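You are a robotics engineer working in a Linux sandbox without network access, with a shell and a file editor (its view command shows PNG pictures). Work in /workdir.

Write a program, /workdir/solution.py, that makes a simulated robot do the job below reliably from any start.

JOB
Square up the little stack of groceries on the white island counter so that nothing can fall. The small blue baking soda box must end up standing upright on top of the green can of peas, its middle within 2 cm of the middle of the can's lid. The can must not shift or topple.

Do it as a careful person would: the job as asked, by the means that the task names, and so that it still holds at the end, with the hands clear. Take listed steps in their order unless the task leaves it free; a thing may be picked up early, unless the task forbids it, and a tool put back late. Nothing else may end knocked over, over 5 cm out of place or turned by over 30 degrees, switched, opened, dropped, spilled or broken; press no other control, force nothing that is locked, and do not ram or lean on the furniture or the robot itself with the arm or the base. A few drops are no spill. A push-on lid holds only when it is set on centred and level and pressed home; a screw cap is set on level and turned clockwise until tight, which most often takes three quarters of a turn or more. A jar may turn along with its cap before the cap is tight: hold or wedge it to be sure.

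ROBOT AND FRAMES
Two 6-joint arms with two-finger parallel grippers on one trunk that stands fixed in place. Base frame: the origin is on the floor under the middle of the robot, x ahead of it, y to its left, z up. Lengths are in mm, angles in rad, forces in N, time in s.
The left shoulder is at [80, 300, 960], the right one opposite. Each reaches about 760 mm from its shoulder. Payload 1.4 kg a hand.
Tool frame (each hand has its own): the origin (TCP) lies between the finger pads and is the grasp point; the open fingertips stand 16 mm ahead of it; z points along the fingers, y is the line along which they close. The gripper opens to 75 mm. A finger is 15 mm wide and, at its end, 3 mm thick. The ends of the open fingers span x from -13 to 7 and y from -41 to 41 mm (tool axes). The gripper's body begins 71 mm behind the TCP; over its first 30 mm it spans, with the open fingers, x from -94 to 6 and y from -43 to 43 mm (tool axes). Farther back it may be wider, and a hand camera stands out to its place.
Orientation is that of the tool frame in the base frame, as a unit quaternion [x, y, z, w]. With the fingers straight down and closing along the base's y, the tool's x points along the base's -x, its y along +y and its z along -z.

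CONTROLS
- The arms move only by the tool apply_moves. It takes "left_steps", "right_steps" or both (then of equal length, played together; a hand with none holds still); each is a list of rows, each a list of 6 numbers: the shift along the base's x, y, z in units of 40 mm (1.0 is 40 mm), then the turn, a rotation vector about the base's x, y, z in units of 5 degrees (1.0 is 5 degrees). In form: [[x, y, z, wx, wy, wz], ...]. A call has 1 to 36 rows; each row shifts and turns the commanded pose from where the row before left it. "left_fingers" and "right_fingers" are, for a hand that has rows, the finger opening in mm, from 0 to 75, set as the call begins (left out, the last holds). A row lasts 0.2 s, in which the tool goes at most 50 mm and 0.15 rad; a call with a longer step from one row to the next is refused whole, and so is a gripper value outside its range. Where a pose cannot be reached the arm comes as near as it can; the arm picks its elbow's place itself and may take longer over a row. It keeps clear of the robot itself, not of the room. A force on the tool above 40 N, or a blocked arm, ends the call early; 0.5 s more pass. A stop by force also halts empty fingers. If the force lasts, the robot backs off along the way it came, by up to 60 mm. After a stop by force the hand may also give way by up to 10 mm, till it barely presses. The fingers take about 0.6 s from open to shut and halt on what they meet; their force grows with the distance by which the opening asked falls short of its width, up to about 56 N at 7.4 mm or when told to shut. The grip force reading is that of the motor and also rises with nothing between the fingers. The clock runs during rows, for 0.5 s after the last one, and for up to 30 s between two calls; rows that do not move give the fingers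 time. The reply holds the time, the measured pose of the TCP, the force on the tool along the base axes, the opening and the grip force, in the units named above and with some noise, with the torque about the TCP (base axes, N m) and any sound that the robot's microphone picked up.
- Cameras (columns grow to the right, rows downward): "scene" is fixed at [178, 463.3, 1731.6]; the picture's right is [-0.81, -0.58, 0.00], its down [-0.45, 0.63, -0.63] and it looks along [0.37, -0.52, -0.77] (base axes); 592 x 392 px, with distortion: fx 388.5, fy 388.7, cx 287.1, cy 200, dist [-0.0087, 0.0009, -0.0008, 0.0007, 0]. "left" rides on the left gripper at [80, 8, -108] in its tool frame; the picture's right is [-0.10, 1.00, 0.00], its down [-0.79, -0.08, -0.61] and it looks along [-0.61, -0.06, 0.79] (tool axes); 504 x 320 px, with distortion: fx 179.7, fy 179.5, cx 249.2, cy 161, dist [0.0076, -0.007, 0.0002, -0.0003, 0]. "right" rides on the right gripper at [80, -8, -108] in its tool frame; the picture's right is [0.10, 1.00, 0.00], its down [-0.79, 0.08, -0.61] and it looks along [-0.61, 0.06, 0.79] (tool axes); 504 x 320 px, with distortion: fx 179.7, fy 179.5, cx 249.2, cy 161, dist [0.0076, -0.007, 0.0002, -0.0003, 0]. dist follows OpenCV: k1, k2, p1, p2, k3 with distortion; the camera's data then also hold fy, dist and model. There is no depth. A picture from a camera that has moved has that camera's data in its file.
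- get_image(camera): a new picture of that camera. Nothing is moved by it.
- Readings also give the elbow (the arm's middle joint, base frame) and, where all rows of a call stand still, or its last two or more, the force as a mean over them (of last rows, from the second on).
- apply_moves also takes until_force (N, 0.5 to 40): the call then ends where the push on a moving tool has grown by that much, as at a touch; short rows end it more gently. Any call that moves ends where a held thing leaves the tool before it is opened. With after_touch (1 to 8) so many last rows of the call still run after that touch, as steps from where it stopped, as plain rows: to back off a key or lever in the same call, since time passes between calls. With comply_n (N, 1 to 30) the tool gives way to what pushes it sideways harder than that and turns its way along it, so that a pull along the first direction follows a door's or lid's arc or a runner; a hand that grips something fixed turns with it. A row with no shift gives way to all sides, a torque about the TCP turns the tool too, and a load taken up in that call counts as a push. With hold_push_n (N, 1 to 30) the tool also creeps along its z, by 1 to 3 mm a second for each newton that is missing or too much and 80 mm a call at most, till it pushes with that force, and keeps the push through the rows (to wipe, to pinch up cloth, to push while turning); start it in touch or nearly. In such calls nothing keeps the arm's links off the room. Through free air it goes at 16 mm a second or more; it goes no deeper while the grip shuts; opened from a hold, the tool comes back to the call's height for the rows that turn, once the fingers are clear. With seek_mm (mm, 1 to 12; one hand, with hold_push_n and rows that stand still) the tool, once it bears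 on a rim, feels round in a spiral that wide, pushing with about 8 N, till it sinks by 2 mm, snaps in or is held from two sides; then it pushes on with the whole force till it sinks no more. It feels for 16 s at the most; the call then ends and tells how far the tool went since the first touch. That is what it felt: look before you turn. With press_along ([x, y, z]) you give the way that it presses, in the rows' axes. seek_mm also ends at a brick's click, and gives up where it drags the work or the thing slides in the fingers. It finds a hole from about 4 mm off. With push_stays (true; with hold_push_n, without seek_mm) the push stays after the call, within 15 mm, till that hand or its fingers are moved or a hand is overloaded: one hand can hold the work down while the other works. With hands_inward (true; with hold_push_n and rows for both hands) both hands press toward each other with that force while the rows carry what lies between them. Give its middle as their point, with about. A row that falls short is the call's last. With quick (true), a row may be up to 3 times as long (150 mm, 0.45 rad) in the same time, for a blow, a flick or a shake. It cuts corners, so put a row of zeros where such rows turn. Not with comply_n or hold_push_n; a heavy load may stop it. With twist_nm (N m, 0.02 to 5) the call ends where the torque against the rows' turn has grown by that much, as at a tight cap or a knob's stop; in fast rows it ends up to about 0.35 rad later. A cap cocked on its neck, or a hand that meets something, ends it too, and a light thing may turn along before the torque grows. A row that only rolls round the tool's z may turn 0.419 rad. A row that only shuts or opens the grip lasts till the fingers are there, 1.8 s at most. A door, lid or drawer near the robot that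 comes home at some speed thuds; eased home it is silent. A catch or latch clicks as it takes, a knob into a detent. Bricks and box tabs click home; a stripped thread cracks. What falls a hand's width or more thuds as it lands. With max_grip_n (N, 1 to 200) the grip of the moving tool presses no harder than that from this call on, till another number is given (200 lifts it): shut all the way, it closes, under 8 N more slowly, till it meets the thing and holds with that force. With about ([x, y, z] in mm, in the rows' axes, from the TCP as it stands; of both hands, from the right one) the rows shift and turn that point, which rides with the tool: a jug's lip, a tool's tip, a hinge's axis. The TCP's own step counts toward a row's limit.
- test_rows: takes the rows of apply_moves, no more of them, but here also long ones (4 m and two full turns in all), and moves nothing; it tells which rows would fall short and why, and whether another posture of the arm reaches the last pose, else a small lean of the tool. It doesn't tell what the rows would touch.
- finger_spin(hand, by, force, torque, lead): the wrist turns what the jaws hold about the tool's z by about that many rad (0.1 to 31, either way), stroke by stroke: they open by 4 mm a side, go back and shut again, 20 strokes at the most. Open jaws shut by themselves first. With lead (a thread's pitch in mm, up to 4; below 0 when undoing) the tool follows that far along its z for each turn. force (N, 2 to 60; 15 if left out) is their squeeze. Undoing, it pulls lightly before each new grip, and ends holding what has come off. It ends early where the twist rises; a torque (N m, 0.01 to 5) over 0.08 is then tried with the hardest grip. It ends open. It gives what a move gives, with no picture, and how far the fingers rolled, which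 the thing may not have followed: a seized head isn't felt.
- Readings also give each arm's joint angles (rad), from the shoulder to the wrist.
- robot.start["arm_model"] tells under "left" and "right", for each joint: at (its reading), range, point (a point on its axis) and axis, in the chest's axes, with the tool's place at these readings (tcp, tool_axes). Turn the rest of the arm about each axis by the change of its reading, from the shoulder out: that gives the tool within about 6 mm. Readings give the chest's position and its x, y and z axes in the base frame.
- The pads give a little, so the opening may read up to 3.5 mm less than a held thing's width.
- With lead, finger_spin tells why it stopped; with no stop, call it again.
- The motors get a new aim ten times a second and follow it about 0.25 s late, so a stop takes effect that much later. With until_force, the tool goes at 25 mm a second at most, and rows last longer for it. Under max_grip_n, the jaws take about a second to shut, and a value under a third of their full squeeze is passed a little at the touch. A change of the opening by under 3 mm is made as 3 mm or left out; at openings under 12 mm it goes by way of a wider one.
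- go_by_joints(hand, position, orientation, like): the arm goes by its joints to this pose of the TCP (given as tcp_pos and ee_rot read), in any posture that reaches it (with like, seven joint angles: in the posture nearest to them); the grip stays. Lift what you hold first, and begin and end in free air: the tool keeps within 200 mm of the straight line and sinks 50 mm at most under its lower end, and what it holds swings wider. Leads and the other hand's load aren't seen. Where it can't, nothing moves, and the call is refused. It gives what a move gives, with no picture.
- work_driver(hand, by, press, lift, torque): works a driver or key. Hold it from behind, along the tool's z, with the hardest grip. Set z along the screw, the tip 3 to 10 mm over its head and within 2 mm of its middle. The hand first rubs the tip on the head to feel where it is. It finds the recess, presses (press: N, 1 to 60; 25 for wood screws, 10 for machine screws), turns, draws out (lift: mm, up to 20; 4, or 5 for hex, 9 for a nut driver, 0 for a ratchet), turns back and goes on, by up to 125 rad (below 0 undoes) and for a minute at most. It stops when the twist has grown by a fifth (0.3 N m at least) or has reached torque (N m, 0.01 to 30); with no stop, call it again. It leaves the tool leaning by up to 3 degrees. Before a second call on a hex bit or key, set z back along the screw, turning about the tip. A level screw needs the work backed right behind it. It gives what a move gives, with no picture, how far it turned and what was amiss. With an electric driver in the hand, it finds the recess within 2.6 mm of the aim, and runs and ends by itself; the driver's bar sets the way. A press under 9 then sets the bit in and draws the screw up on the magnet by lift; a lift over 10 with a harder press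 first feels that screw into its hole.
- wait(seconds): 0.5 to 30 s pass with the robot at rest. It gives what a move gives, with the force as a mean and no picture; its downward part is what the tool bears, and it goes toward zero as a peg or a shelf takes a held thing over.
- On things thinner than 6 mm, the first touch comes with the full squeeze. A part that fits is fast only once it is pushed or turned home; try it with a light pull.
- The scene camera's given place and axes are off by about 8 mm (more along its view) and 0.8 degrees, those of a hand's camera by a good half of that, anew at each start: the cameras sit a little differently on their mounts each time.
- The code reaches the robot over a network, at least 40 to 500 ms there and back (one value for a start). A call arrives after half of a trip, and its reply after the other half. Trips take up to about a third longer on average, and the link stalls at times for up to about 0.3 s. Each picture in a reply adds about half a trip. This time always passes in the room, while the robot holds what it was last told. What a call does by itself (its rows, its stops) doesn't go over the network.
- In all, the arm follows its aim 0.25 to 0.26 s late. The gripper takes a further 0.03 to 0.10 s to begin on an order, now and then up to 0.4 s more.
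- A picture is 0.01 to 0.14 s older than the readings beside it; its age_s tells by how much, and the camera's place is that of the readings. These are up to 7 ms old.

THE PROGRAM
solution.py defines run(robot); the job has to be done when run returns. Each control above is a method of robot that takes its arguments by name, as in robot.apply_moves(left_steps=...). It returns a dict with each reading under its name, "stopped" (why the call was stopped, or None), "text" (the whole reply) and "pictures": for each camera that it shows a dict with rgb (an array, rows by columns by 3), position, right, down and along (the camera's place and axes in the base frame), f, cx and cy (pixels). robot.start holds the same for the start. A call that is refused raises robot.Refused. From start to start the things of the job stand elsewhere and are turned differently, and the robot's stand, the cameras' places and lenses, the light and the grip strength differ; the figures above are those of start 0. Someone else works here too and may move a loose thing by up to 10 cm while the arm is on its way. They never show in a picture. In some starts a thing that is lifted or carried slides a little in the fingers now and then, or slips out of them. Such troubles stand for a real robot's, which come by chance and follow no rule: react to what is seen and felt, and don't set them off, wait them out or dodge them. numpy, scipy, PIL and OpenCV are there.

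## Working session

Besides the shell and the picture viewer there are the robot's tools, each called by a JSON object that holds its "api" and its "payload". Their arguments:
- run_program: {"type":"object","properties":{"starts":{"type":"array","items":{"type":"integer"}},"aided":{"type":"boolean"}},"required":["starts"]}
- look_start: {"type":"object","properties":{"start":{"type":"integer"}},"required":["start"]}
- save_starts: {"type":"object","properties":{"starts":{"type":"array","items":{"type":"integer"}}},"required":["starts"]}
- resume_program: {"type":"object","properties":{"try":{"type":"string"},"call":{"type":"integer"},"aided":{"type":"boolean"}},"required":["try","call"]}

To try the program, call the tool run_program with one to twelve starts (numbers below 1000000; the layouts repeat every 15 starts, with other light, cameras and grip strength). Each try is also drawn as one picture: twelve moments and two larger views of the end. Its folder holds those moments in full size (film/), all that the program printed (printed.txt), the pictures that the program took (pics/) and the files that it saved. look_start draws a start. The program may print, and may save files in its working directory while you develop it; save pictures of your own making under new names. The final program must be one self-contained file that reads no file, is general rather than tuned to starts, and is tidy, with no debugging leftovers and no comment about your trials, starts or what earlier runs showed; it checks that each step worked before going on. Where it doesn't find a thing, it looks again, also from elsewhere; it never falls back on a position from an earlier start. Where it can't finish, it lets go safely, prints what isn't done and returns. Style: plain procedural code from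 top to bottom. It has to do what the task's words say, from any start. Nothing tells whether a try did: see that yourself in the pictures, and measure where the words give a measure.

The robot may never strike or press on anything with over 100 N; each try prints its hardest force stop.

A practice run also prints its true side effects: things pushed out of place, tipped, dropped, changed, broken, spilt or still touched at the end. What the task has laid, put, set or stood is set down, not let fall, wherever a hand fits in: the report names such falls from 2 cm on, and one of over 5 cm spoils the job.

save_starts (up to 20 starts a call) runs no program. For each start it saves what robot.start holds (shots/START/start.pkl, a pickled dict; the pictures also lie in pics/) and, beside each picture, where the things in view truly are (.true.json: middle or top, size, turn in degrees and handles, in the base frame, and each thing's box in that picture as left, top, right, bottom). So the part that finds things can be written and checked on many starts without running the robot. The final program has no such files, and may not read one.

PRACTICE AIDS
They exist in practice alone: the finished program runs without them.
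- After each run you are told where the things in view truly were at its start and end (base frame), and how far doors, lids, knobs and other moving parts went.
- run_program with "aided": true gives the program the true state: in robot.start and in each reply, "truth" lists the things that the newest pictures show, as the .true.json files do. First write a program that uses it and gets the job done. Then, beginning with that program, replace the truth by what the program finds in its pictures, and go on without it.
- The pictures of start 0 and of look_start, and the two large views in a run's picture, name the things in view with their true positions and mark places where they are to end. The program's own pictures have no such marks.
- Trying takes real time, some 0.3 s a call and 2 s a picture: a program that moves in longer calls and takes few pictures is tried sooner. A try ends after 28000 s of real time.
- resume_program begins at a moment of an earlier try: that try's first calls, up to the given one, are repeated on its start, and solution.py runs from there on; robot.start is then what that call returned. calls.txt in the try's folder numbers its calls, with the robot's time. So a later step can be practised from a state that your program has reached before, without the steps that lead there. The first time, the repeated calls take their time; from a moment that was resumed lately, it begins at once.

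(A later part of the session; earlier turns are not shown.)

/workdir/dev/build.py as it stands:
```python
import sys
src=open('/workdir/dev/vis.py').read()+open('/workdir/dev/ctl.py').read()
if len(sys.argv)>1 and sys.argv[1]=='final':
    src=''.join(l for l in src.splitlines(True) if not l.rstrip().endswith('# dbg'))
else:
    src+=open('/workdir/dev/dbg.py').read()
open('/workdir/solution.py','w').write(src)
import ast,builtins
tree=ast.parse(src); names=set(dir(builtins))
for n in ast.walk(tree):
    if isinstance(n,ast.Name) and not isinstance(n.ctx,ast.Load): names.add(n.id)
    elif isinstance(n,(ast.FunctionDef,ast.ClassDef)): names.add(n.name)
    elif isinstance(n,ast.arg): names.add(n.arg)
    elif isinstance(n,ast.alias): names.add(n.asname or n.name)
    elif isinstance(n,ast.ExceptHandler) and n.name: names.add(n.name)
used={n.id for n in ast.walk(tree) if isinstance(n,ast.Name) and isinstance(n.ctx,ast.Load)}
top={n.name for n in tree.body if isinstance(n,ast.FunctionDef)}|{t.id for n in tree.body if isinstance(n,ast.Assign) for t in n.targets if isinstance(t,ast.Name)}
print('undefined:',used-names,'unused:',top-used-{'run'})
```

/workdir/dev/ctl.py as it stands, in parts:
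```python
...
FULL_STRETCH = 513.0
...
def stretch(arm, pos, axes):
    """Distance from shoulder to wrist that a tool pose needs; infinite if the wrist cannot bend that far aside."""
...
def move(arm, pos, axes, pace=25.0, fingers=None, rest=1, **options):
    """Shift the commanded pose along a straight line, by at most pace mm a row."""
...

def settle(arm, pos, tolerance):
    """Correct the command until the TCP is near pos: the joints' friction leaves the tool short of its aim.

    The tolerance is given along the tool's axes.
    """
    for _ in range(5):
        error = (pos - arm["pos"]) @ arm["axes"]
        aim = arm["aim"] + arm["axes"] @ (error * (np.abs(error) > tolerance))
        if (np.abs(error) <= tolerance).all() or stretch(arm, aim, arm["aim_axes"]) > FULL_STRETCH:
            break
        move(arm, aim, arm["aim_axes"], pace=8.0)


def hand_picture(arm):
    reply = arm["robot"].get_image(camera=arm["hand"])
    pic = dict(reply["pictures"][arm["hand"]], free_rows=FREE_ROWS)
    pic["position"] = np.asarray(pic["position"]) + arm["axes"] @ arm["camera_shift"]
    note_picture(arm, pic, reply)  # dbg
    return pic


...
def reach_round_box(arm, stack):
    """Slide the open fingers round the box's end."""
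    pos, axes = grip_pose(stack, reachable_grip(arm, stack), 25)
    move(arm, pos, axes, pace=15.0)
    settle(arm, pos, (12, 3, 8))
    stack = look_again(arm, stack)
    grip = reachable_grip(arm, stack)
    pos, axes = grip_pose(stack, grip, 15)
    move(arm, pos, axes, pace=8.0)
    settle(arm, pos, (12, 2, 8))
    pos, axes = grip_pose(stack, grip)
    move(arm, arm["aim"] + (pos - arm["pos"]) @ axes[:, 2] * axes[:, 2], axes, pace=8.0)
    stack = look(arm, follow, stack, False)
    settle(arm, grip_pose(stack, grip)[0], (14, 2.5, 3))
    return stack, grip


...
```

View /workdir/dev/m.png

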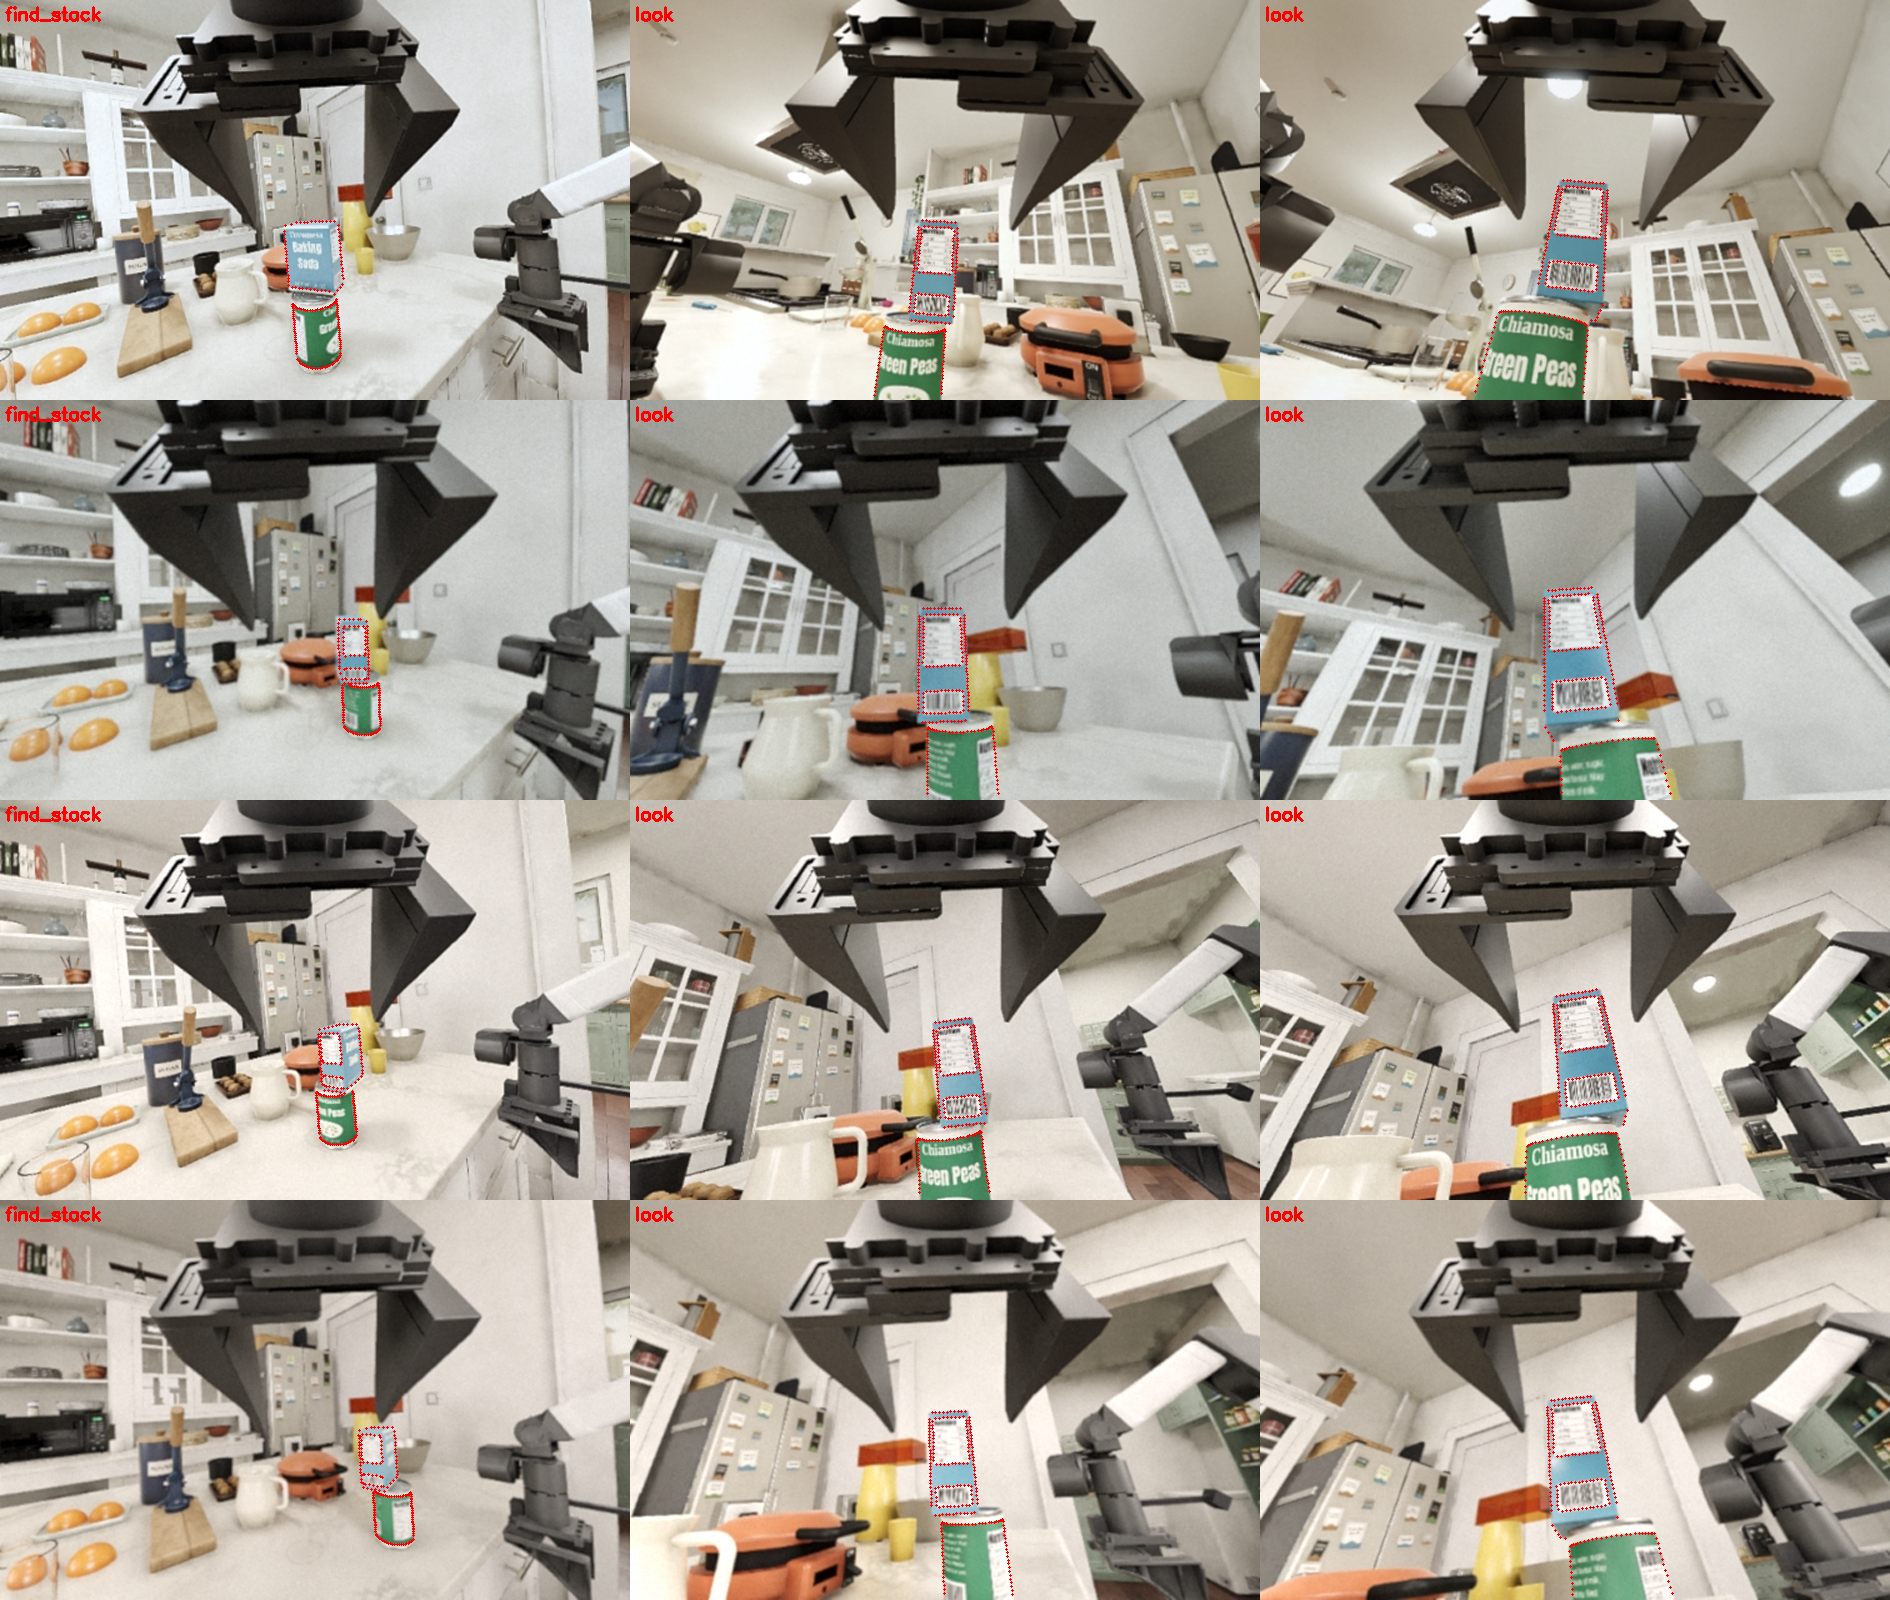

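```bash
cd /workdir; grep -v "^left_\|^right_" runs/015_start10/notes.txt | cut -c1-210 | tail -n +19; echo; grep -v "^left_\|^right_" runs/015_start3/notes.txt | cut -c1-210 | tail -n +22
```

```text
square_u/reach_ro 25.9 [ 645.9   18.5 1056.1] lag [-16.6  -2.8   2. ] [ 0.  -1.   1.7] S465 Fz -2.3 w 74.9 0.0   [ 680  -47 1078] -72 t0 [699 -36 965] -162 t0
reach_ro/settle 27.4 [ 644.6   17.6 1075.4] lag [-14.   -3.3   1.5] [ 0.  -0.7  1.5] S468 Fz -1.8 w 74.9 0.1   [ 680  -47 1078] -72 t0 [699 -36 965] -162 t0
square_u/reach_ro 29.7 [ 660.9  -28.1 1097.9] lag [6.9 0.3 3.7] [-0.1  0.4  0. ] S500 Fz -2.8 w 74.9 0.1   [ 680  -47 1078] -72 t0 [699 -36 965] -162 t0
  look lid [ 691.7  -40.9 1036.8] box in tool [ 4.4  1.5 26.8] rot [ 5.9  0.  -0.2] up [-0.5  2.2] off [-7.5 21.5] gap -0.1 tilt [0. 0.] 0.79 0.98
reach_ro/settle 31.9 [ 666.2  -31.3 1079.1] lag [11.8  0.5  2.5] [-0.1  0.4  0. ] S498 Fz 2.4 w 74.9 0.1   [ 680  -47 1078] -72 t0 [699 -36 965] -162 t0
square_u/close_on 33.2 [ 666.7  -31.3 1075. ] lag [7.7 0.7 2.5] [-0.1  0.3  0.4] S498 Fz 0.4 w 64.0 0.0   [ 680  -47 1078] -72 t0 [699 -36 965] -162 t0
close_on/set_fing 35.9 [ 666.9  -32.1 1073.3] lag [6.  0.8 1.7] [-0.4  0.3  0.1] S498 Fz 1.7 w 50.7 35.5   [ 682  -47 1078] -70 t0 [699 -36 965] -162 t0
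  look lid [ 692.   -40.2 1036.9] box in tool [-20.6   0.2  21.4] rot [ 2.8  0.5 -0.1] up [-0.3  1.6] off [-6.  19.8] gap 0.0 tilt [-0.  0.] 0.81 0.92
square_u/centre_b 38.6 [ 667.8  -30.6 1075.8] lag [-34.8  -1.5   2.1] [ 0.  -4.   4.6] S501 Fz -3.2 w 50.7 35.4   [ 683  -47 1079] -71 t0 [699 -36 965] -162 t0
  look lid [ 692.3  -38.6 1039. ] box in tool [-20.2  -0.6  21.9] rot [ 3.4  0.8 -0.1] up [-0.3  1.7] off [-7.1 19.9] gap 0.0 tilt [-0.4  0.1] 0.82 0.93
square_u/centre_b 41.2 [ 681.8  -22.4 1075.6] lag [-34.9   2.7  -1.7] [-0.2 -3.8  4.6] S512 Fz -7.3 w 50.7 34.8   [ 693  -41 1079] -71 t0 [699 -36 965] -162 t0
  look lid [ 695.2  -36.8 1039.4] box in tool [-20.9  -0.4  21.5] rot [3.2 0.5 0. ] up [-0.4  1.8] off [-4.4  7.2] gap 0.2 tilt [0.  0.1] 0.82 0.96
square_u/centre_b 44.2 [ 681.6  -23.8 1074. ] lag [ 0.6  0.7 -1.2] [-0.2  0.5 -0.4] S509 Fz -0.6 w 50.3 35.1   [ 694  -41 1078] -71 t0 [699 -36 965] -162 t0
let_go/set_fing 45.5 [ 681.6  -23.5 1073.3] lag [-0.   0.6 -0.9] [-0.2  0.4 -0.1] S509 Fz -0.8 w 55.4 0.0   [ 694  -41 1078] -71 t0 [699 -36 965] -162 t0
let_go/set_fing 46.8 [ 681.6  -24.  1071.7] lag [-1.7  0.8 -1.3] [0.  0.2 0.3] S509 Fz -0.4 w 74.5 0.1   [ 694  -41 1078] -71 t0 [699 -36 965] -162 t0
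square_u/let_go 50.0 [ 644.2   72.1 1069.4] lag [-9.9 -2.4 -3.1] [ 0.4 -0.6  0.8] S453 Fz 0.8 w 74.5 0.1   [ 694  -41 1078] -71 t0 [699 -36 965] -162 t0
  look lid [ 692.9  -36.  1037.8] box in tool [-22.9  -5.4 122.5] rot [3.5 0.1 1.1] up [-0.5  1.3] off [-5.1  6.6] gap -0.0 tilt [-0.  0.] 0.94 0.96
  grip (4, 32, 0)
square_u/reach_ro 52.8 [ 654.5   36.7 1077. ] lag [3.1 0.5 2.2] [-0.2  0.2 -0.1] S471 Fz -0.9 w 74.5 0.1   [ 694  -41 1078] -71 t0 [699 -36 965] -162 t0
  look lid [ 691.7  -39.6 1037. ] box in tool [-15.3  -3.1  88.7] rot [ 3.9 -0.4 -0.2] up [-0.6  1.8] off [-5.9  6.4] gap 0.0 tilt [0. 0.] 0.90 0.98
  grip (4, 32, 0)
square_u/reach_ro 55.3 [ 657.6   24.1 1077.4] lag [4.8 0.6 2.5] [ 0.3  0.1 -0.3] S476 Fz -0.9 w 74.5 0.0   [ 694  -41 1078] -71 t0 [699 -36 965] -162 t0
square_u/reach_ro 57.7 [ 679.7  -21.7 1079.4] lag [ 5.1 -1.2  3. ] [ 0.   0.3 -0.4] S507 Fz -1.7 w 74.5 0.0   [ 694  -41 1078] -71 t0 [699 -36 965] -162 t0
  look lid [ 692.7  -40.8 1037.3] box in tool [-14.6  -2.2  25.8] rot [ 3.9  0.6 -0.6] up [-0.4  1.6] off [-4.5  6.4] gap 0.1 tilt [-0.  0.] 0.79 0.96
square_u/close_on 59.5 [ 680.7  -22.5 1080.6] lag [ 6.2 -1.7  1.7] [ 0.1  0.7 -0.5] S507 Fz -1.7 w 62.4 0.0   [ 694  -41 1078] -71 t0 [699 -36 965] -162 t0
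close_on/set_fing 62.1 [ 680.1  -23.2 1080.5] lag [ 6.1 -0.8  1.4] [-0.1  0.5 -0.4] S507 Fz 2.3 w 50.7 35.4   [ 695  -41 1078] -70 t0 [699 -36 965] -162 t0
  look lid [ 693.2  -40.9 1037.6] box in tool [-13.7  -0.   24.6] rot [ 2.2  0.8 -0.5] up [-0.4  1.6] off [-4.4  5.1] gap -0.0 tilt [0. 0.] 0.80 0.96
square_u/centre_b 64.7 [ 680.9  -22.3 1083.1] lag [-35.2  -1.3   1.2] [ 0.1 -4.1  4.7] S510 Fz -5.3 w 50.7 34.5   [ 696  -41 1079] -70 t0 [699 -36 965] -162 t0
  look lid [ 693.9  -39.8 1039.4] box in tool [-13.4   0.2  25. ] rot [ 2.4  0.9 -0.5] up [-0.4  1.5] off [-4.9  4.8] gap 0.5 tilt [-0.1  0. ] 0.81 0.97
square_u/centre_b 66.5 [ 682.7  -19.9 1083.1] lag [-35.1   1.   -2. ] [ 0.  -4.1  4.7] S510 Fz -5.2 w 50.7 34.7   [ 696  -41 1079] -70 t0 [699 -36 965] -162 t0
  look lid [ 695.3  -37.2 1039.6] box in tool [-13.8   0.1  24.9] rot [ 2.3  0.8 -0.5] up [-0.3  1.6] off [-5.2  4.7] gap 0.7 tilt [-0.1  0. ] 0.80 0.98
square_u/centre_b 68.3 [ 685.2  -13.1 1083. ] lag [-35.1   0.9  -1.8] [ 0.1 -4.   4.6] S511 Fz -5.1 w 50.7 34.9   [ 698  -34 1079] -70 t0 [699 -36 965] -162 t0
  look lid [ 695.2  -37.2 1039.7] box in tool [-13.6  -0.1  24.4] rot [ 2.6  0.9 -0.5] up [-0.5  1.5] off [ 0.6 -0.1] gap 0.4 tilt [-0.1  0. ] 0.85 0.97
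square_u/centre_b 71.2 [ 685.3  -13.5 1080.5] lag [-0.   0.1 -0.4] [-0.1  0.2  0. ] S509 Fz -0.2 w 50.3 33.9   [ 698  -34 1078] -70 t0 [699 -36 965] -162 t0
let_go/set_fing 72.4 [ 685.2  -13.4 1080.7] lag [ 0.2  0.1 -0.3] [0.  0.2 0. ] S509 Fz -0.5 w 55.4 0.2   [ 698  -34 1078] -70 t0 [699 -36 965] -162 t0
let_go/set_fing 73.7 [ 685.4  -13.5 1080.6] lag [ 0.1 -0.  -0.5] [-0.1  0.2 -0.1] S509 Fz 0.9 w 74.5 0.0   [ 698  -34 1078] -70 t0 [699 -36 965] -162 t0
square_u/let_go 76.8 [ 647.2   81.7 1074.7] lag [-11.9  -3.1  -2.5] [ 0.1 -0.5  0.6] S454 Fz -0.4 w 74.5 0.1   [ 698  -34 1078] -70 t0 [699 -36 965] -162 t0
  look lid [ 692.7  -36.6 1038.1] box in tool [-16.8  -5.5 126.2] rot [2.7 0.2 0.6] up [-0.8  1.5] off [-0.6 -0.7] gap -0.1 tilt [0. 0.] 0.91 0.97
run/withdraw 79.5 [ 613.   113.  1106.3] lag [-6.3 -0.2 -3.2] [-0.5 -0.2  0.4] S485 Fz -3.1 w 74.5 0.0   [ 698  -34 1078] -70 t0 [699 -36 965] -162 t0
run/withdraw 83.2 [400.  299.2 976.3] lag [1.3 1.8 1.5] [-0.3  0.8 -0.6] S442 Fz 2.0 w 74.5 0.1   [ 698  -34 1078] -70 t0 [699 -36 965] -162 t0
run/withdraw 84.9 [400.3 300.1 887.3] lag [1.6 0.9 2.6] [-0.3  0.6 -0.3] S397 Fz 1.8 w 74.5 0.0   [ 698  -34 1078] -70 t0 [699 -36 965] -162 t0

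reach_ro/settle 32.4 [ 668.1   35.8 1085.5] lag [5.2 1.6 1.6] [0.1 0.5 0.3] S459 Fz -0.2 w 75.0 0.0   [ 677   32 1078] 30 t0 [662  48 965] -60 t0
square_u/close_on 33.6 [ 667.3   38.  1085.5] lag [5.1 1.9 1.3] [0.3 0.5 0.3] S459 Fz -0.3 w 60.0 0.0   [ 677   32 1078] 30 t0 [662  48 965] -60 t0
close_on/set_fing 36.3 [ 667.7   37.5 1085.3] lag [4.9 2.6 1.2] [0.  0.5 0.3] S459 Fz -0.4 w 49.9 40.5   [ 677   32 1078] 30 t0 [662  48 965] -60 t0
  look lid [ 655.6   55.  1038.2] box in tool [-10.3   0.2   1.7] rot [-0.2  1.3  0.1] up [-2.4 -1.3] off [-6.2 20.9] gap -0.2 tilt [0. 0.] 0.68 0.82
square_u/centre_b 39.4 [ 668.3   36.7 1088. ] lag [-44.1   1.    2.9] [-0.1 -7.1  0.2] S463 Fz -3.2 w 49.9 40.8   [ 677   33 1079] 30 t0 [662  48 965] -60 t0
  look lid [ 656.8   54.1 1040.4] box in tool [-9.6 -0.1  1.7] rot [-0.6  1.6  0.5] up [-2.7 -0.9] off [-5.8 21.3] gap -0.7 tilt [-0.4  0.9] 0.73 0.84
square_u/centre_b 42.2 [ 661.7   47.9 1089.1] lag [-43.    9.1  -1.8] [-0.8 -6.2  0.4] S458 Fz 0.4 w 49.9 41.3   [ 671   43 1079] 29 t1 [662  48 965] -60 t0
  look lid [ 655.3   55.4 1041.6] box in tool [-9.5 -0.1  1.7] rot [-0.5  1.8  0.7] up [-2.7 -1.3] off [-6.   9.8] gap -0.6 tilt [0.2 0.6] 0.66 0.89
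square_u/centre_b 44.6 [ 650.5   56.7 1089.4] lag [-42.4   5.8  -1.8] [-0.4 -5.9  0.5] S453 Fz 0.1 w 49.9 40.6   [ 660   52 1079] 29 t1 [662  48 965] -60 t0
  look lid [ 654.5   54.7 1041.6] box in tool [-9.6  0.1  1.8] rot [-0.4  1.5  0.5] up [-2.5 -1.5] off [-1.3 -3.9] gap -0.0 tilt [0.8 0.1] 0.62 0.85
square_u/centre_b 46.7 [ 649.6   56.2 1089.1] lag [-42.6   1.9  -2. ] [-0.4 -5.9  0.5] S452 Fz -0.1 w 49.9 41.0   [ 659   52 1079] 29 t1 [662  48 965] -60 t0
  look lid [ 654.6   54.3 1041.8] box in tool [-10.    0.    1.7] rot [-0.5  1.4  0.4] up [-2.5 -1.5] off [-0.2 -4.3] gap -0.0 tilt [ 0.9 -0.1] 0.62 0.89
square_u/centre_b 48.8 [ 649.5   55.3 1089.3] lag [-42.3  -1.6  -1.7] [-0.2 -5.9  0.5] S451 Fz -1.9 w 49.9 41.0   [ 658   51 1079] 29 t1 [662  48 965] -60 t0
  look lid [ 655.6   52.5 1041.8] box in tool [-9.8 -1.9  1.6] rot [1.  2.  0.2] up [-2.6 -1.5] off [ 0.5 -3.6] gap 0.1 tilt [ 0.2 -0.2] 0.62 0.87
square_u/centre_b 52.1 [ 649.3   55.4 1086. ] lag [ 0.7 -0.2  0.1] [-0.3  0.1 -0.1] S452 Fz -0.4 w 49.9 41.0   [ 658   51 1079] 29 t0 [662  48 966] -60 t0
let_go/set_fing 53.5 [ 649.5   55.2 1086.1] lag [ 0.8  0.1 -0. ] [-0.3  0.1 -0.1] S452 Fz 0.8 w 54.9 0.0   [ 659   51 1078] 29 t0 [662  48 965] -60 t0
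let_go/set_fing 55.0 [ 649.3   55.6 1086.1] lag [ 0.8 -0.4 -0. ] [0.2 0.1 0. ] S452 Fz -0.3 w 74.9 0.0   [ 659   51 1078] 29 t0 [662  48 965] -60 t0
square_u/let_go 58.2 [ 559.2    6.4 1084.1] lag [-7.3  0.9 -1.9] [ 0.4 -0.8  0. ] S358 Fz 0.1 w 74.9 0.1   [ 659   51 1078] 29 t0 [662  48 965] -60 t0
  look lid [ 658.7   51.8 1044.7] box in tool [-12.1  -2.6 107.5] rot [0.4 0.  0.4] up [-2.7 -1.7] off [-0.7 -4.6] gap 0.0 tilt [0. 0.] 0.92 0.92
run/withdraw 61.5 [ 517.8  -70.1 1110.7] lag [-6.9 -1.  -5.5] [ 0.1 -1.  -0.6] S375 Fz -3.8 w 74.9 0.0   [ 659   51 1078] 29 t0 [662  48 965] -60 t0
run/withdraw 65.2 [ 396.4 -298.9  974.6] lag [-1.6 -1.6  0.1] [ 0.2 -0.1 -0.1] S441 Fz -3.8 w 74.9 0.2   [ 659   51 1078] 29 t0 [662  48 965] -60 t0
run/withdraw 67.0 [ 399.7 -300.1  888.4] lag [ 1.8 -0.4  3.9] [ 0.2  0.5 -0.2] S396 Fz 0.6 w 74.9 0.0   [ 659   51 1078] 29 t0 [662  48 965] -60 t0
```

```bash
cd /workdir; python - <<'E'
p='dev/ctl.py'; s=open(p).read()
old=s[s.index('def settle'):s.index('def hand_picture')]
new='''def settle(arm, pos, across, along):
    """Correct the command until the TCP is this near pos, across and along the fingers.

    The joints' friction leaves the tool short of its aim. The height is left as it is: its error changes
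    sign whenever the arm turns back, so a correction would only add to it.
    """
    for _ in range(5):
        error = (pos - arm["pos"]) @ arm["axes"]
        error *= np.abs(error) > [np.inf, across, along]
        aim = arm["aim"] + arm["axes"] @ error
        if not error.any() or stretch(arm, aim, arm["aim_axes"]) > FULL_STRETCH:
            break
        move(arm, aim, arm["aim_axes"], pace=8.0)


'''
s=s.replace(old,new)
s=s.replace('settle(arm, pos, (12, 3, 8))','settle(arm, pos, 3.0, 8.0)').replace('settle(arm, pos, (12, 2, 8))','settle(arm, pos, 2.0, 8.0)').replace('[0], (14, 2.5, 3))','[0], 2.5, 3.0)')
open(p,'w').write(s)
E
grep -n "settle(" dev/ctl.py; python dev/build.py; python -c "print([(k,k%15) for k in (116,131,146,161,176,191,115,130,118,133,121,113)])"
```

```text
94:def settle(arm, pos, across, along):
250:    settle(arm, pos, 3.0, 8.0)
255:    settle(arm, pos, 2.0, 8.0)
259:    settle(arm, grip_pose(stack, grip)[0], 2.5, 3.0)
undefined: set() unused: set()
[(116, 11), (131, 11), (146, 11), (161, 11), (176, 11), (191, 11), (115, 10), (130, 10), (118, 13), (133, 13), (121, 1), (113, 8)]
```

{"api": "run_program", "payload": {"starts": [116,131,146,161,176,191,115,130,118,133,121,113]}}

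```text
start 116: the program ran to its end; ended at 44 s after 28 calls; force stops 0; side effects: none; picture: runs/016_start116/film.png
truly, at the start (base frame, mm): food box middle [734.0, 1.0, 1078.0], turned 103.0 degrees; food can middle [714.0, -9.0, 965.0], turned 13.0 degrees; odds drawer middle [758.0, -396.0, 765.0], slid to 0.0 (shut 0.0, open 316.0); napkin drawer middle [757.0, 90.0, 765.0], slid to 0.0 (shut 0.0, open 316.0)
truly, at the end (base frame, mm): food box middle [714.0, -5.0, 1078.0], turned 121.0 degrees; food can middle [714.0, -9.0, 965.0], turned 13.0 degrees; odds drawer middle [758.0, -396.0, 765.0], slid to 0.0 (shut 0.0, open 316.0); napkin drawer middle [757.0, 90.0, 765.0], slid to 0.0 (shut 0.0, open 316.0)
truly, parts that move: odds drawer slides from 0 (shut) to 316 (open) mm: 0 at the start, 0 to 0 on the way, 0 at the end; napkin drawer slides from 0 (shut) to 316 (open) mm: 0 at the start, 0 to 0 on the way, 0 at the end; nutcracker lever turns from 0 (shut) to 55 (open) degrees: -0 at the start, -0 to -0 on the way, -0 at the end; waffle iron switch turns from 0 (shut) to 44 (open) degrees: -0 at the start, -0 to -0 on the way, -0 at the end; waffle iron lid turns from 0 (shut) to 102 (open) degrees: -0 at the start, -0 to -0 on the way, -0 at the end
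Done: the box stands on the can, 2 mm from the middle of its lid.

start 131: the program ran to its end; ended at 46 s after 30 calls; force stops 0; side effects: none; picture: runs/016_start131/film.png
truly, at the start (base frame, mm): food box middle [734.0, 1.0, 1078.0], turned 103.0 degrees; food can middle [714.0, -9.0, 965.0], turned 13.0 degrees; odds drawer middle [758.0, -396.0, 765.0], slid to 0.0 (shut 0.0, open 316.0); napkin drawer middle [757.0, 90.0, 765.0], slid to 0.0 (shut 0.0, open 316.0)
truly, at the end (base frame, mm): food box middle [713.0, -7.0, 1078.0], turned 127.0 degrees; food can middle [714.0, -9.0, 965.0], turned 13.0 degrees; odds drawer middle [758.0, -396.0, 765.0], slid to 0.0 (shut 0.0, open 316.0); napkin drawer middle [757.0, 90.0, 765.0], slid to 0.0 (shut 0.0, open 316.0)
truly, parts that move: odds drawer slides from 0 (shut) to 316 (open) mm: 0 at the start, 0 to 0 on the way, 0 at the end; napkin drawer slides from 0 (shut) to 316 (open) mm: 0 at the start, 0 to 0 on the way, 0 at the end; nutcracker lever turns from 0 (shut) to 55 (open) degrees: -0 at the start, -0 to -0 on the way, -0 at the end; waffle iron switch turns from 0 (shut) to 44 (open) degrees: -0 at the start, -0 to -0 on the way, -0 at the end; waffle iron lid turns from 0 (shut) to 102 (open) degrees: -0 at the start, -0 to -0 on the way, -0 at the end
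Done: the box stands on the can, 2 mm from the middle of its lid.

start 146: the program ran to its end; ended at 43 s after 28 calls; force stops 0; side effects: none; picture: runs/016_start146/film.png
truly, at the start (base frame, mm): food box middle [734.0, 1.0, 1078.0], turned 103.0 degrees; food can middle [714.0, -9.0, 965.0], turned 13.0 degrees; odds drawer middle [758.0, -396.0, 765.0], slid to 0.0 (shut 0.0, open 316.0); napkin drawer middle [757.0, 90.0, 765.0], slid to 0.0 (shut 0.0, open 316.0)
truly, at the end (base frame, mm): food box middle [715.0, -4.0, 1078.0], turned 130.0 degrees; food can middle [714.0, -9.0, 965.0], turned 13.0 degrees; odds drawer middle [758.0, -396.0, 765.0], slid to 0.0 (shut 0.0, open 316.0); napkin drawer middle [757.0, 90.0, 765.0], slid to 0.0 (shut 0.0, open 316.0)
truly, parts that move: odds drawer slides from 0 (shut) to 316 (open) mm: 0 at the start, 0 to 0 on the way, 0 at the end; napkin drawer slides from 0 (shut) to 316 (open) mm: 0 at the start, 0 to 0 on the way, 0 at the end; nutcracker lever turns from 0 (shut) to 55 (open) degrees: -0 at the start, -0 to -0 on the way, -0 at the end; waffle iron switch turns from 0 (shut) to 44 (open) degrees: -0 at the start, -0 to -0 on the way, -0 at the end; waffle iron lid turns from 0 (shut) to 102 (open) degrees: -0 at the start, -0 to -0 on the way, -0 at the end
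Done: the box stands on the can, 4 mm from the middle of its lid.

start 161: the program ran to its end; ended at 44 s after 29 calls; force stops 0; side effects: none; picture: runs/016_start161/film.png
truly, at the start (base frame, mm): food box middle [734.0, 1.0, 1078.0], turned 103.0 degrees; food can middle [714.0, -9.0, 965.0], turned 13.0 degrees; odds drawer middle [758.0, -396.0, 765.0], slid to 0.0 (shut 0.0, open 316.0); napkin drawer middle [757.0, 90.0, 765.0], slid to 0.0 (shut 0.0, open 316.0)
truly, at the end (base frame, mm): food box middle [714.0, -5.0, 1078.0], turned 126.0 degrees; food can middle [714.0, -9.0, 965.0], turned 13.0 degrees; odds drawer middle [758.0, -396.0, 765.0], slid to 0.0 (shut 0.0, open 316.0); napkin drawer middle [757.0, 90.0, 765.0], slid to 0.0 (shut 0.0, open 316.0)
truly, parts that move: odds drawer slides from 0 (shut) to 316 (open) mm: 0 at the start, 0 to 0 on the way, 0 at the end; napkin drawer slides from 0 (shut) to 316 (open) mm: 0 at the start, 0 to 0 on the way, 0 at the end; nutcracker lever turns from 0 (shut) to 55 (open) degrees: -0 at the start, -0 to -0 on the way, -0 at the end; waffle iron switch turns from 0 (shut) to 44 (open) degrees: -0 at the start, -0 to -0 on the way, -0 at the end; waffle iron lid turns from 0 (shut) to 102 (open) degrees: -0 at the start, -0 to -0 on the way, -0 at the end
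Done: the box stands on the can, 3 mm from the middle of its lid.

start 176: the program ran to its end; ended at 44 s after 31 calls; force stops 0; side effects: none; picture: runs/016_start176/film.png
truly, at the start (base frame, mm): food box middle [734.0, 1.0, 1078.0], turned 103.0 degrees; food can middle [714.0, -9.0, 965.0], turned 13.0 degrees; odds drawer middle [758.0, -396.0, 765.0], slid to 0.0 (shut 0.0, open 316.0); napkin drawer middle [757.0, 90.0, 765.0], slid to 0.0 (shut 0.0, open 316.0)
truly, at the end (base frame, mm): food box middle [712.0, -10.0, 1078.0], turned 126.0 degrees; food can middle [714.0, -9.0, 965.0], turned 13.0 degrees; odds drawer middle [758.0, -396.0, 765.0], slid to 0.0 (shut 0.0, open 316.0); napkin drawer middle [757.0, 90.0, 765.0], slid to 0.0 (shut 0.0, open 316.0)
truly, parts that move: odds drawer slides from 0 (shut) to 316 (open) mm: 0 at the start, 0 to 0 on the way, 0 at the end; napkin drawer slides from 0 (shut) to 316 (open) mm: 0 at the start, 0 to 0 on the way, 0 at the end; waffle iron switch turns from 0 (shut) to 44 (open) degrees: -0 at the start, -0 to -0 on the way, -0 at the end; nutcracker lever turns from 0 (shut) to 55 (open) degrees: -0 at the start, -0 to -0 on the way, -0 at the end; waffle iron lid turns from 0 (shut) to 102 (open) degrees: -0 at the start, -0 to -0 on the way, -0 at the end
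Done: the box stands on the can, 3 mm from the middle of its lid.

start 191: the program ran to its end; ended at 44 s after 29 calls; force stops 0; side effects: none; picture: runs/016_start191/film.png
truly, at the start (base frame, mm): food box middle [734.0, 1.0, 1078.0], turned 103.0 degrees; food can middle [714.0, -9.0, 965.0], turned 13.0 degrees; odds drawer middle [758.0, -396.0, 765.0], slid to 0.0 (shut 0.0, open 316.0); napkin drawer middle [757.0, 90.0, 765.0], slid to 0.0 (shut 0.0, open 316.0)
truly, at the end (base frame, mm): food box middle [715.0, -6.0, 1078.0], turned 125.0 degrees; food can middle [714.0, -9.0, 965.0], turned 13.0 degrees; odds drawer middle [758.0, -396.0, 765.0], slid to 0.0 (shut 0.0, open 316.0); napkin drawer middle [757.0, 90.0, 765.0], slid to 0.0 (shut 0.0, open 316.0)
truly, parts that move: odds drawer slides from 0 (shut) to 316 (open) mm: 0 at the start, 0 to 0 on the way, 0 at the end; napkin drawer slides from 0 (shut) to 316 (open) mm: 0 at the start, 0 to 0 on the way, 0 at the end; waffle iron switch turns from 0 (shut) to 44 (open) degrees: -0 at the start, -0 to -0 on the way, -0 at the end; nutcracker lever turns from 0 (shut) to 55 (open) degrees: -0 at the start, -0 to -0 on the way, -0 at the end; waffle iron lid turns from 0 (shut) to 102 (open) degrees: -0 at the start, -0 to -0 on the way, -0 at the end
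Done: the box stands on the can, 2 mm from the middle of its lid.

start 115: the program ran to its end; ended at 96 s after 59 calls; force stops 0; side effects: none; picture: runs/016_start115/film.png
truly, at the start (base frame, mm): food box middle [680.0, -47.0, 1078.0], turned -72.0 degrees; food can middle [699.0, -36.0, 965.0], turned -162.0 degrees; cookie mold drawer middle [708.0, 481.0, 765.0], slid to 0.0 (shut 0.0, open 316.0); odds drawer middle [708.0, -496.0, 765.0], slid to 0.0 (shut 0.0, open 316.0); napkin drawer middle [707.0, -10.0, 765.0], slid to 0.0 (shut 0.0, open 316.0)
truly, at the end (base frame, mm): food box middle [694.0, -41.0, 1078.0], turned -70.0 degrees; food can middle [699.0, -36.0, 965.0], turned -162.0 degrees; cookie mold drawer middle [708.0, 481.0, 765.0], slid to 0.0 (shut 0.0, open 316.0); odds drawer middle [708.0, -496.0, 765.0], slid to 0.0 (shut 0.0, open 316.0); napkin drawer middle [707.0, -10.0, 765.0], slid to 0.0 (shut 0.0, open 316.0)
truly, parts that move: cookie mold drawer slides from 0 (shut) to 316 (open) mm: 0 at the start, 0 to 0 on the way, 0 at the end; odds drawer slides from 0 (shut) to 316 (open) mm: 0 at the start, 0 to 0 on the way, 0 at the end; napkin drawer slides from 0 (shut) to 316 (open) mm: 0 at the start, 0 to 0 on the way, 0 at the end; nutcracker lever turns from 0 (shut) to 55 (open) degrees: -0 at the start, -0 to -0 on the way, -0 at the end; waffle iron switch turns from 0 (shut) to 44 (open) degrees: -0 at the start, -0 to -0 on the way, -0 at the end; waffle iron lid turns from 0 (shut) to 102 (open) degrees: -0 at the start, -0 to -0 on the way, -0 at the end
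Done: the box stands on the can, 9 mm from the middle of its lid.

start 130: the program ran to its end; ended at 108 s after 62 calls; force stops 0; side effects: none; picture: runs/016_start130/film.png
truly, at the start (base frame, mm): food box middle [680.0, -47.0, 1078.0], turned -72.0 degrees; food can middle [699.0, -36.0, 965.0], turned -162.0 degrees; cookie mold drawer middle [708.0, 481.0, 765.0], slid to 0.0 (shut 0.0, open 316.0); odds drawer middle [708.0, -496.0, 765.0], slid to 0.0 (shut 0.0, open 316.0); napkin drawer middle [707.0, -10.0, 765.0], slid to 0.0 (shut 0.0, open 316.0)
truly, at the end (base frame, mm): food box middle [695.0, -42.0, 1078.0], turned -71.0 degrees; food can middle [699.0, -36.0, 965.0], turned -162.0 degrees; cookie mold drawer middle [708.0, 481.0, 765.0], slid to 0.0 (shut 0.0, open 316.0); odds drawer middle [708.0, -496.0, 765.0], slid to 0.0 (shut 0.0, open 316.0); napkin drawer middle [707.0, -10.0, 765.0], slid to 0.0 (shut 0.0, open 316.0)
truly, parts that move: cookie mold drawer slides from 0 (shut) to 316 (open) mm: 0 at the start, 0 to 0 on the way, 0 at the end; odds drawer slides from 0 (shut) to 316 (open) mm: 0 at the start, 0 to 0 on the way, 0 at the end; napkin drawer slides from 0 (shut) to 316 (open) mm: 0 at the start, 0 to 0 on the way, 0 at the end; nutcracker lever turns from 0 (shut) to 55 (open) degrees: -0 at the start, -0 to -0 on the way, -0 at the end; waffle iron switch turns from 0 (shut) to 44 (open) degrees: -0 at the start, -0 to -0 on the way, -0 at the end; waffle iron lid turns from 0 (shut) to 102 (open) degrees: -0 at the start, -0 to -0 on the way, -0 at the end
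Done: the box stands on the can, 9 mm from the middle of its lid.

start 118: the program ran to its end; ended at 52 s after 28 calls; force stops 0; side effects: none; picture: runs/016_start118/film.png
truly, at the start (base frame, mm): food box middle [651.0, -60.0, 1078.0], turned -82.0 degrees; food can middle [671.0, -52.0, 965.0], turned -172.0 degrees; odds drawer middle [708.0, -396.0, 765.0], slid to 0.0 (shut 0.0, open 316.0); napkin drawer middle [707.0, 90.0, 765.0], slid to 0.0 (shut 0.0, open 316.0); cookie mold drawer middle [708.0, 581.0, 765.0], slid to 0.0 (shut 0.0, open 316.0)
truly, at the end (base frame, mm): food box middle [671.0, -50.0, 1078.0], turned -75.0 degrees; food can middle [671.0, -52.0, 965.0], turned -172.0 degrees; odds drawer middle [708.0, -396.0, 765.0], slid to 0.0 (shut 0.0, open 316.0); napkin drawer middle [707.0, 90.0, 765.0], slid to 0.0 (shut 0.0, open 316.0); cookie mold drawer middle [708.0, 581.0, 765.0], slid to 0.0 (shut 0.0, open 316.0)
truly, parts that move: odds drawer slides from 0 (shut) to 316 (open) mm: 0 at the start, 0 to 0 on the way, 0 at the end; napkin drawer slides from 0 (shut) to 316 (open) mm: 0 at the start, 0 to 0 on the way, 0 at the end; cookie mold drawer slides from 0 (shut) to 316 (open) mm: 0 at the start, 0 to 0 on the way, 0 at the end; waffle iron switch turns from 0 (shut) to 44 (open) degrees: -0 at the start, -0 to -0 on the way, -0 at the end; nutcracker lever turns from 0 (shut) to 55 (open) degrees: -0 at the start, -0 to -0 on the way, -0 at the end; waffle iron lid turns from 0 (shut) to 102 (open) degrees: -0 at the start, -0 to -0 on the way, -0 at the end
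Done: the box stands on the can, 1 mm from the middle of its lid.

start 133: the program ran to its end; ended at 43 s after 26 calls; force stops 0; side effects: none; picture: runs/016_start133/film.png
truly, at the start (base frame, mm): food box middle [651.0, -60.0, 1078.0], turned -82.0 degrees; food can middle [671.0, -52.0, 965.0], turned -172.0 degrees; odds drawer middle [708.0, -396.0, 765.0], slid to 0.0 (shut 0.0, open 316.0); napkin drawer middle [707.0, 90.0, 765.0], slid to 0.0 (shut 0.0, open 316.0); cookie mold drawer middle [708.0, 581.0, 765.0], slid to 0.0 (shut 0.0, open 316.0)
truly, at the end (base frame, mm): food box middle [666.0, -55.0, 1078.0], turned -80.0 degrees; food can middle [671.0, -52.0, 965.0], turned -172.0 degrees; odds drawer middle [708.0, -396.0, 765.0], slid to 0.0 (shut 0.0, open 316.0); napkin drawer middle [707.0, 90.0, 765.0], slid to 0.0 (shut 0.0, open 316.0); cookie mold drawer middle [708.0, 581.0, 765.0], slid to 0.0 (shut 0.0, open 316.0)
truly, parts that move: odds drawer slides from 0 (shut) to 316 (open) mm: 0 at the start, 0 to 0 on the way, 0 at the end; napkin drawer slides from 0 (shut) to 316 (open) mm: 0 at the start, 0 to 0 on the way, 0 at the end; cookie mold drawer slides from 0 (shut) to 316 (open) mm: 0 at the start, 0 to 0 on the way, 0 at the end; waffle iron switch turns from 0 (shut) to 44 (open) degrees: -0 at the start, -0 to -0 on the way, -0 at the end; nutcracker lever turns from 0 (shut) to 55 (open) degrees: -0 at the start, -0 to -0 on the way, -0 at the end; waffle iron lid turns from 0 (shut) to 102 (open) degrees: -0 at the start, -0 to -0 on the way, -0 at the end
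Done: the box stands on the can, 6 mm from the middle of its lid.

start 121: the program ran to its end; ended at 48 s after 28 calls; force stops 0; side effects: none; picture: runs/016_start121/film.png
truly, at the start (base frame, mm): food box middle [662.0, -120.0, 1078.0], turned 111.0 degrees; food can middle [644.0, -132.0, 965.0], turned 21.0 degrees; odds drawer middle [708.0, -446.0, 765.0], slid to 0.0 (shut 0.0, open 316.0); cookie mold drawer middle [708.0, 531.0, 765.0], slid to 0.0 (shut 0.0, open 316.0); napkin drawer middle [707.0, 40.0, 765.0], slid to 0.0 (shut 0.0, open 316.0)
truly, at the end (base frame, mm): food box middle [644.0, -130.0, 1078.0], turned 112.0 degrees; food can middle [644.0, -132.0, 965.0], turned 21.0 degrees; odds drawer middle [708.0, -446.0, 765.0], slid to 0.0 (shut 0.0, open 316.0); cookie mold drawer middle [708.0, 531.0, 765.0], slid to 0.0 (shut 0.0, open 316.0); napkin drawer middle [707.0, 40.0, 765.0], slid to 0.0 (shut 0.0, open 316.0)
truly, parts that move: odds drawer slides from 0 (shut) to 316 (open) mm: 0 at the start, 0 to 0 on the way, 0 at the end; cookie mold drawer slides from 0 (shut) to 316 (open) mm: 0 at the start, 0 to 0 on the way, 0 at the end; napkin drawer slides from 0 (shut) to 316 (open) mm: 0 at the start, 0 to 0 on the way, 0 at the end; waffle iron switch turns from 0 (shut) to 44 (open) degrees: -0 at the start, -0 to -0 on the way, -0 at the end; nutcracker lever turns from 0 (shut) to 55 (open) degrees: -0 at the start, -0 to -0 on the way, -0 at the end; waffle iron lid turns from 0 (shut) to 102 (open) degrees: -0 at the start, -0 to -0 on the way, -0 at the end
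Done: the box stands on the can, 1 mm from the middle of its lid.

start 113: the program ran to its end; ended at 51 s after 28 calls; force stops 0; side effects: none; picture: runs/016_start113/film.png
truly, at the start (base frame, mm): food box middle [710.0, -45.0, 1078.0], turned -43.0 degrees; food can middle [721.0, -26.0, 965.0], turned -133.0 degrees; cookie mold drawer middle [758.0, 481.0, 765.0], slid to 0.0 (shut 0.0, open 316.0); odds drawer middle [758.0, -496.0, 765.0], slid to 0.0 (shut 0.0, open 316.0)
truly, at the end (base frame, mm): food box middle [720.0, -27.0, 1078.0], turned -44.0 degrees; food can middle [721.0, -26.0, 965.0], turned -133.0 degrees; cookie mold drawer middle [758.0, 481.0, 765.0], slid to 0.0 (shut 0.0, open 316.0); odds drawer middle [758.0, -496.0, 765.0], slid to 0.0 (shut 0.0, open 316.0)
truly, parts that move: cookie mold drawer slides from 0 (shut) to 316 (open) mm: 0 at the start, 0 to 0 on the way, 0 at the end; odds drawer slides from 0 (shut) to 316 (open) mm: 0 at the start, 0 to 0 on the way, 0 at the end; napkin drawer slides from 0 (shut) to 316 (open) mm: 0 at the start, 0 to 0 on the way, 0 at the end; nutcracker lever turns from 0 (shut) to 55 (open) degrees: -0 at the start, -0 to -0 on the way, -0 at the end; waffle iron lid turns from 0 (shut) to 102 (open) degrees: -0 at the start, -0 to -0 on the way, -0 at the end
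Done: the box stands on the can, 3 mm from the middle of its lid.
```

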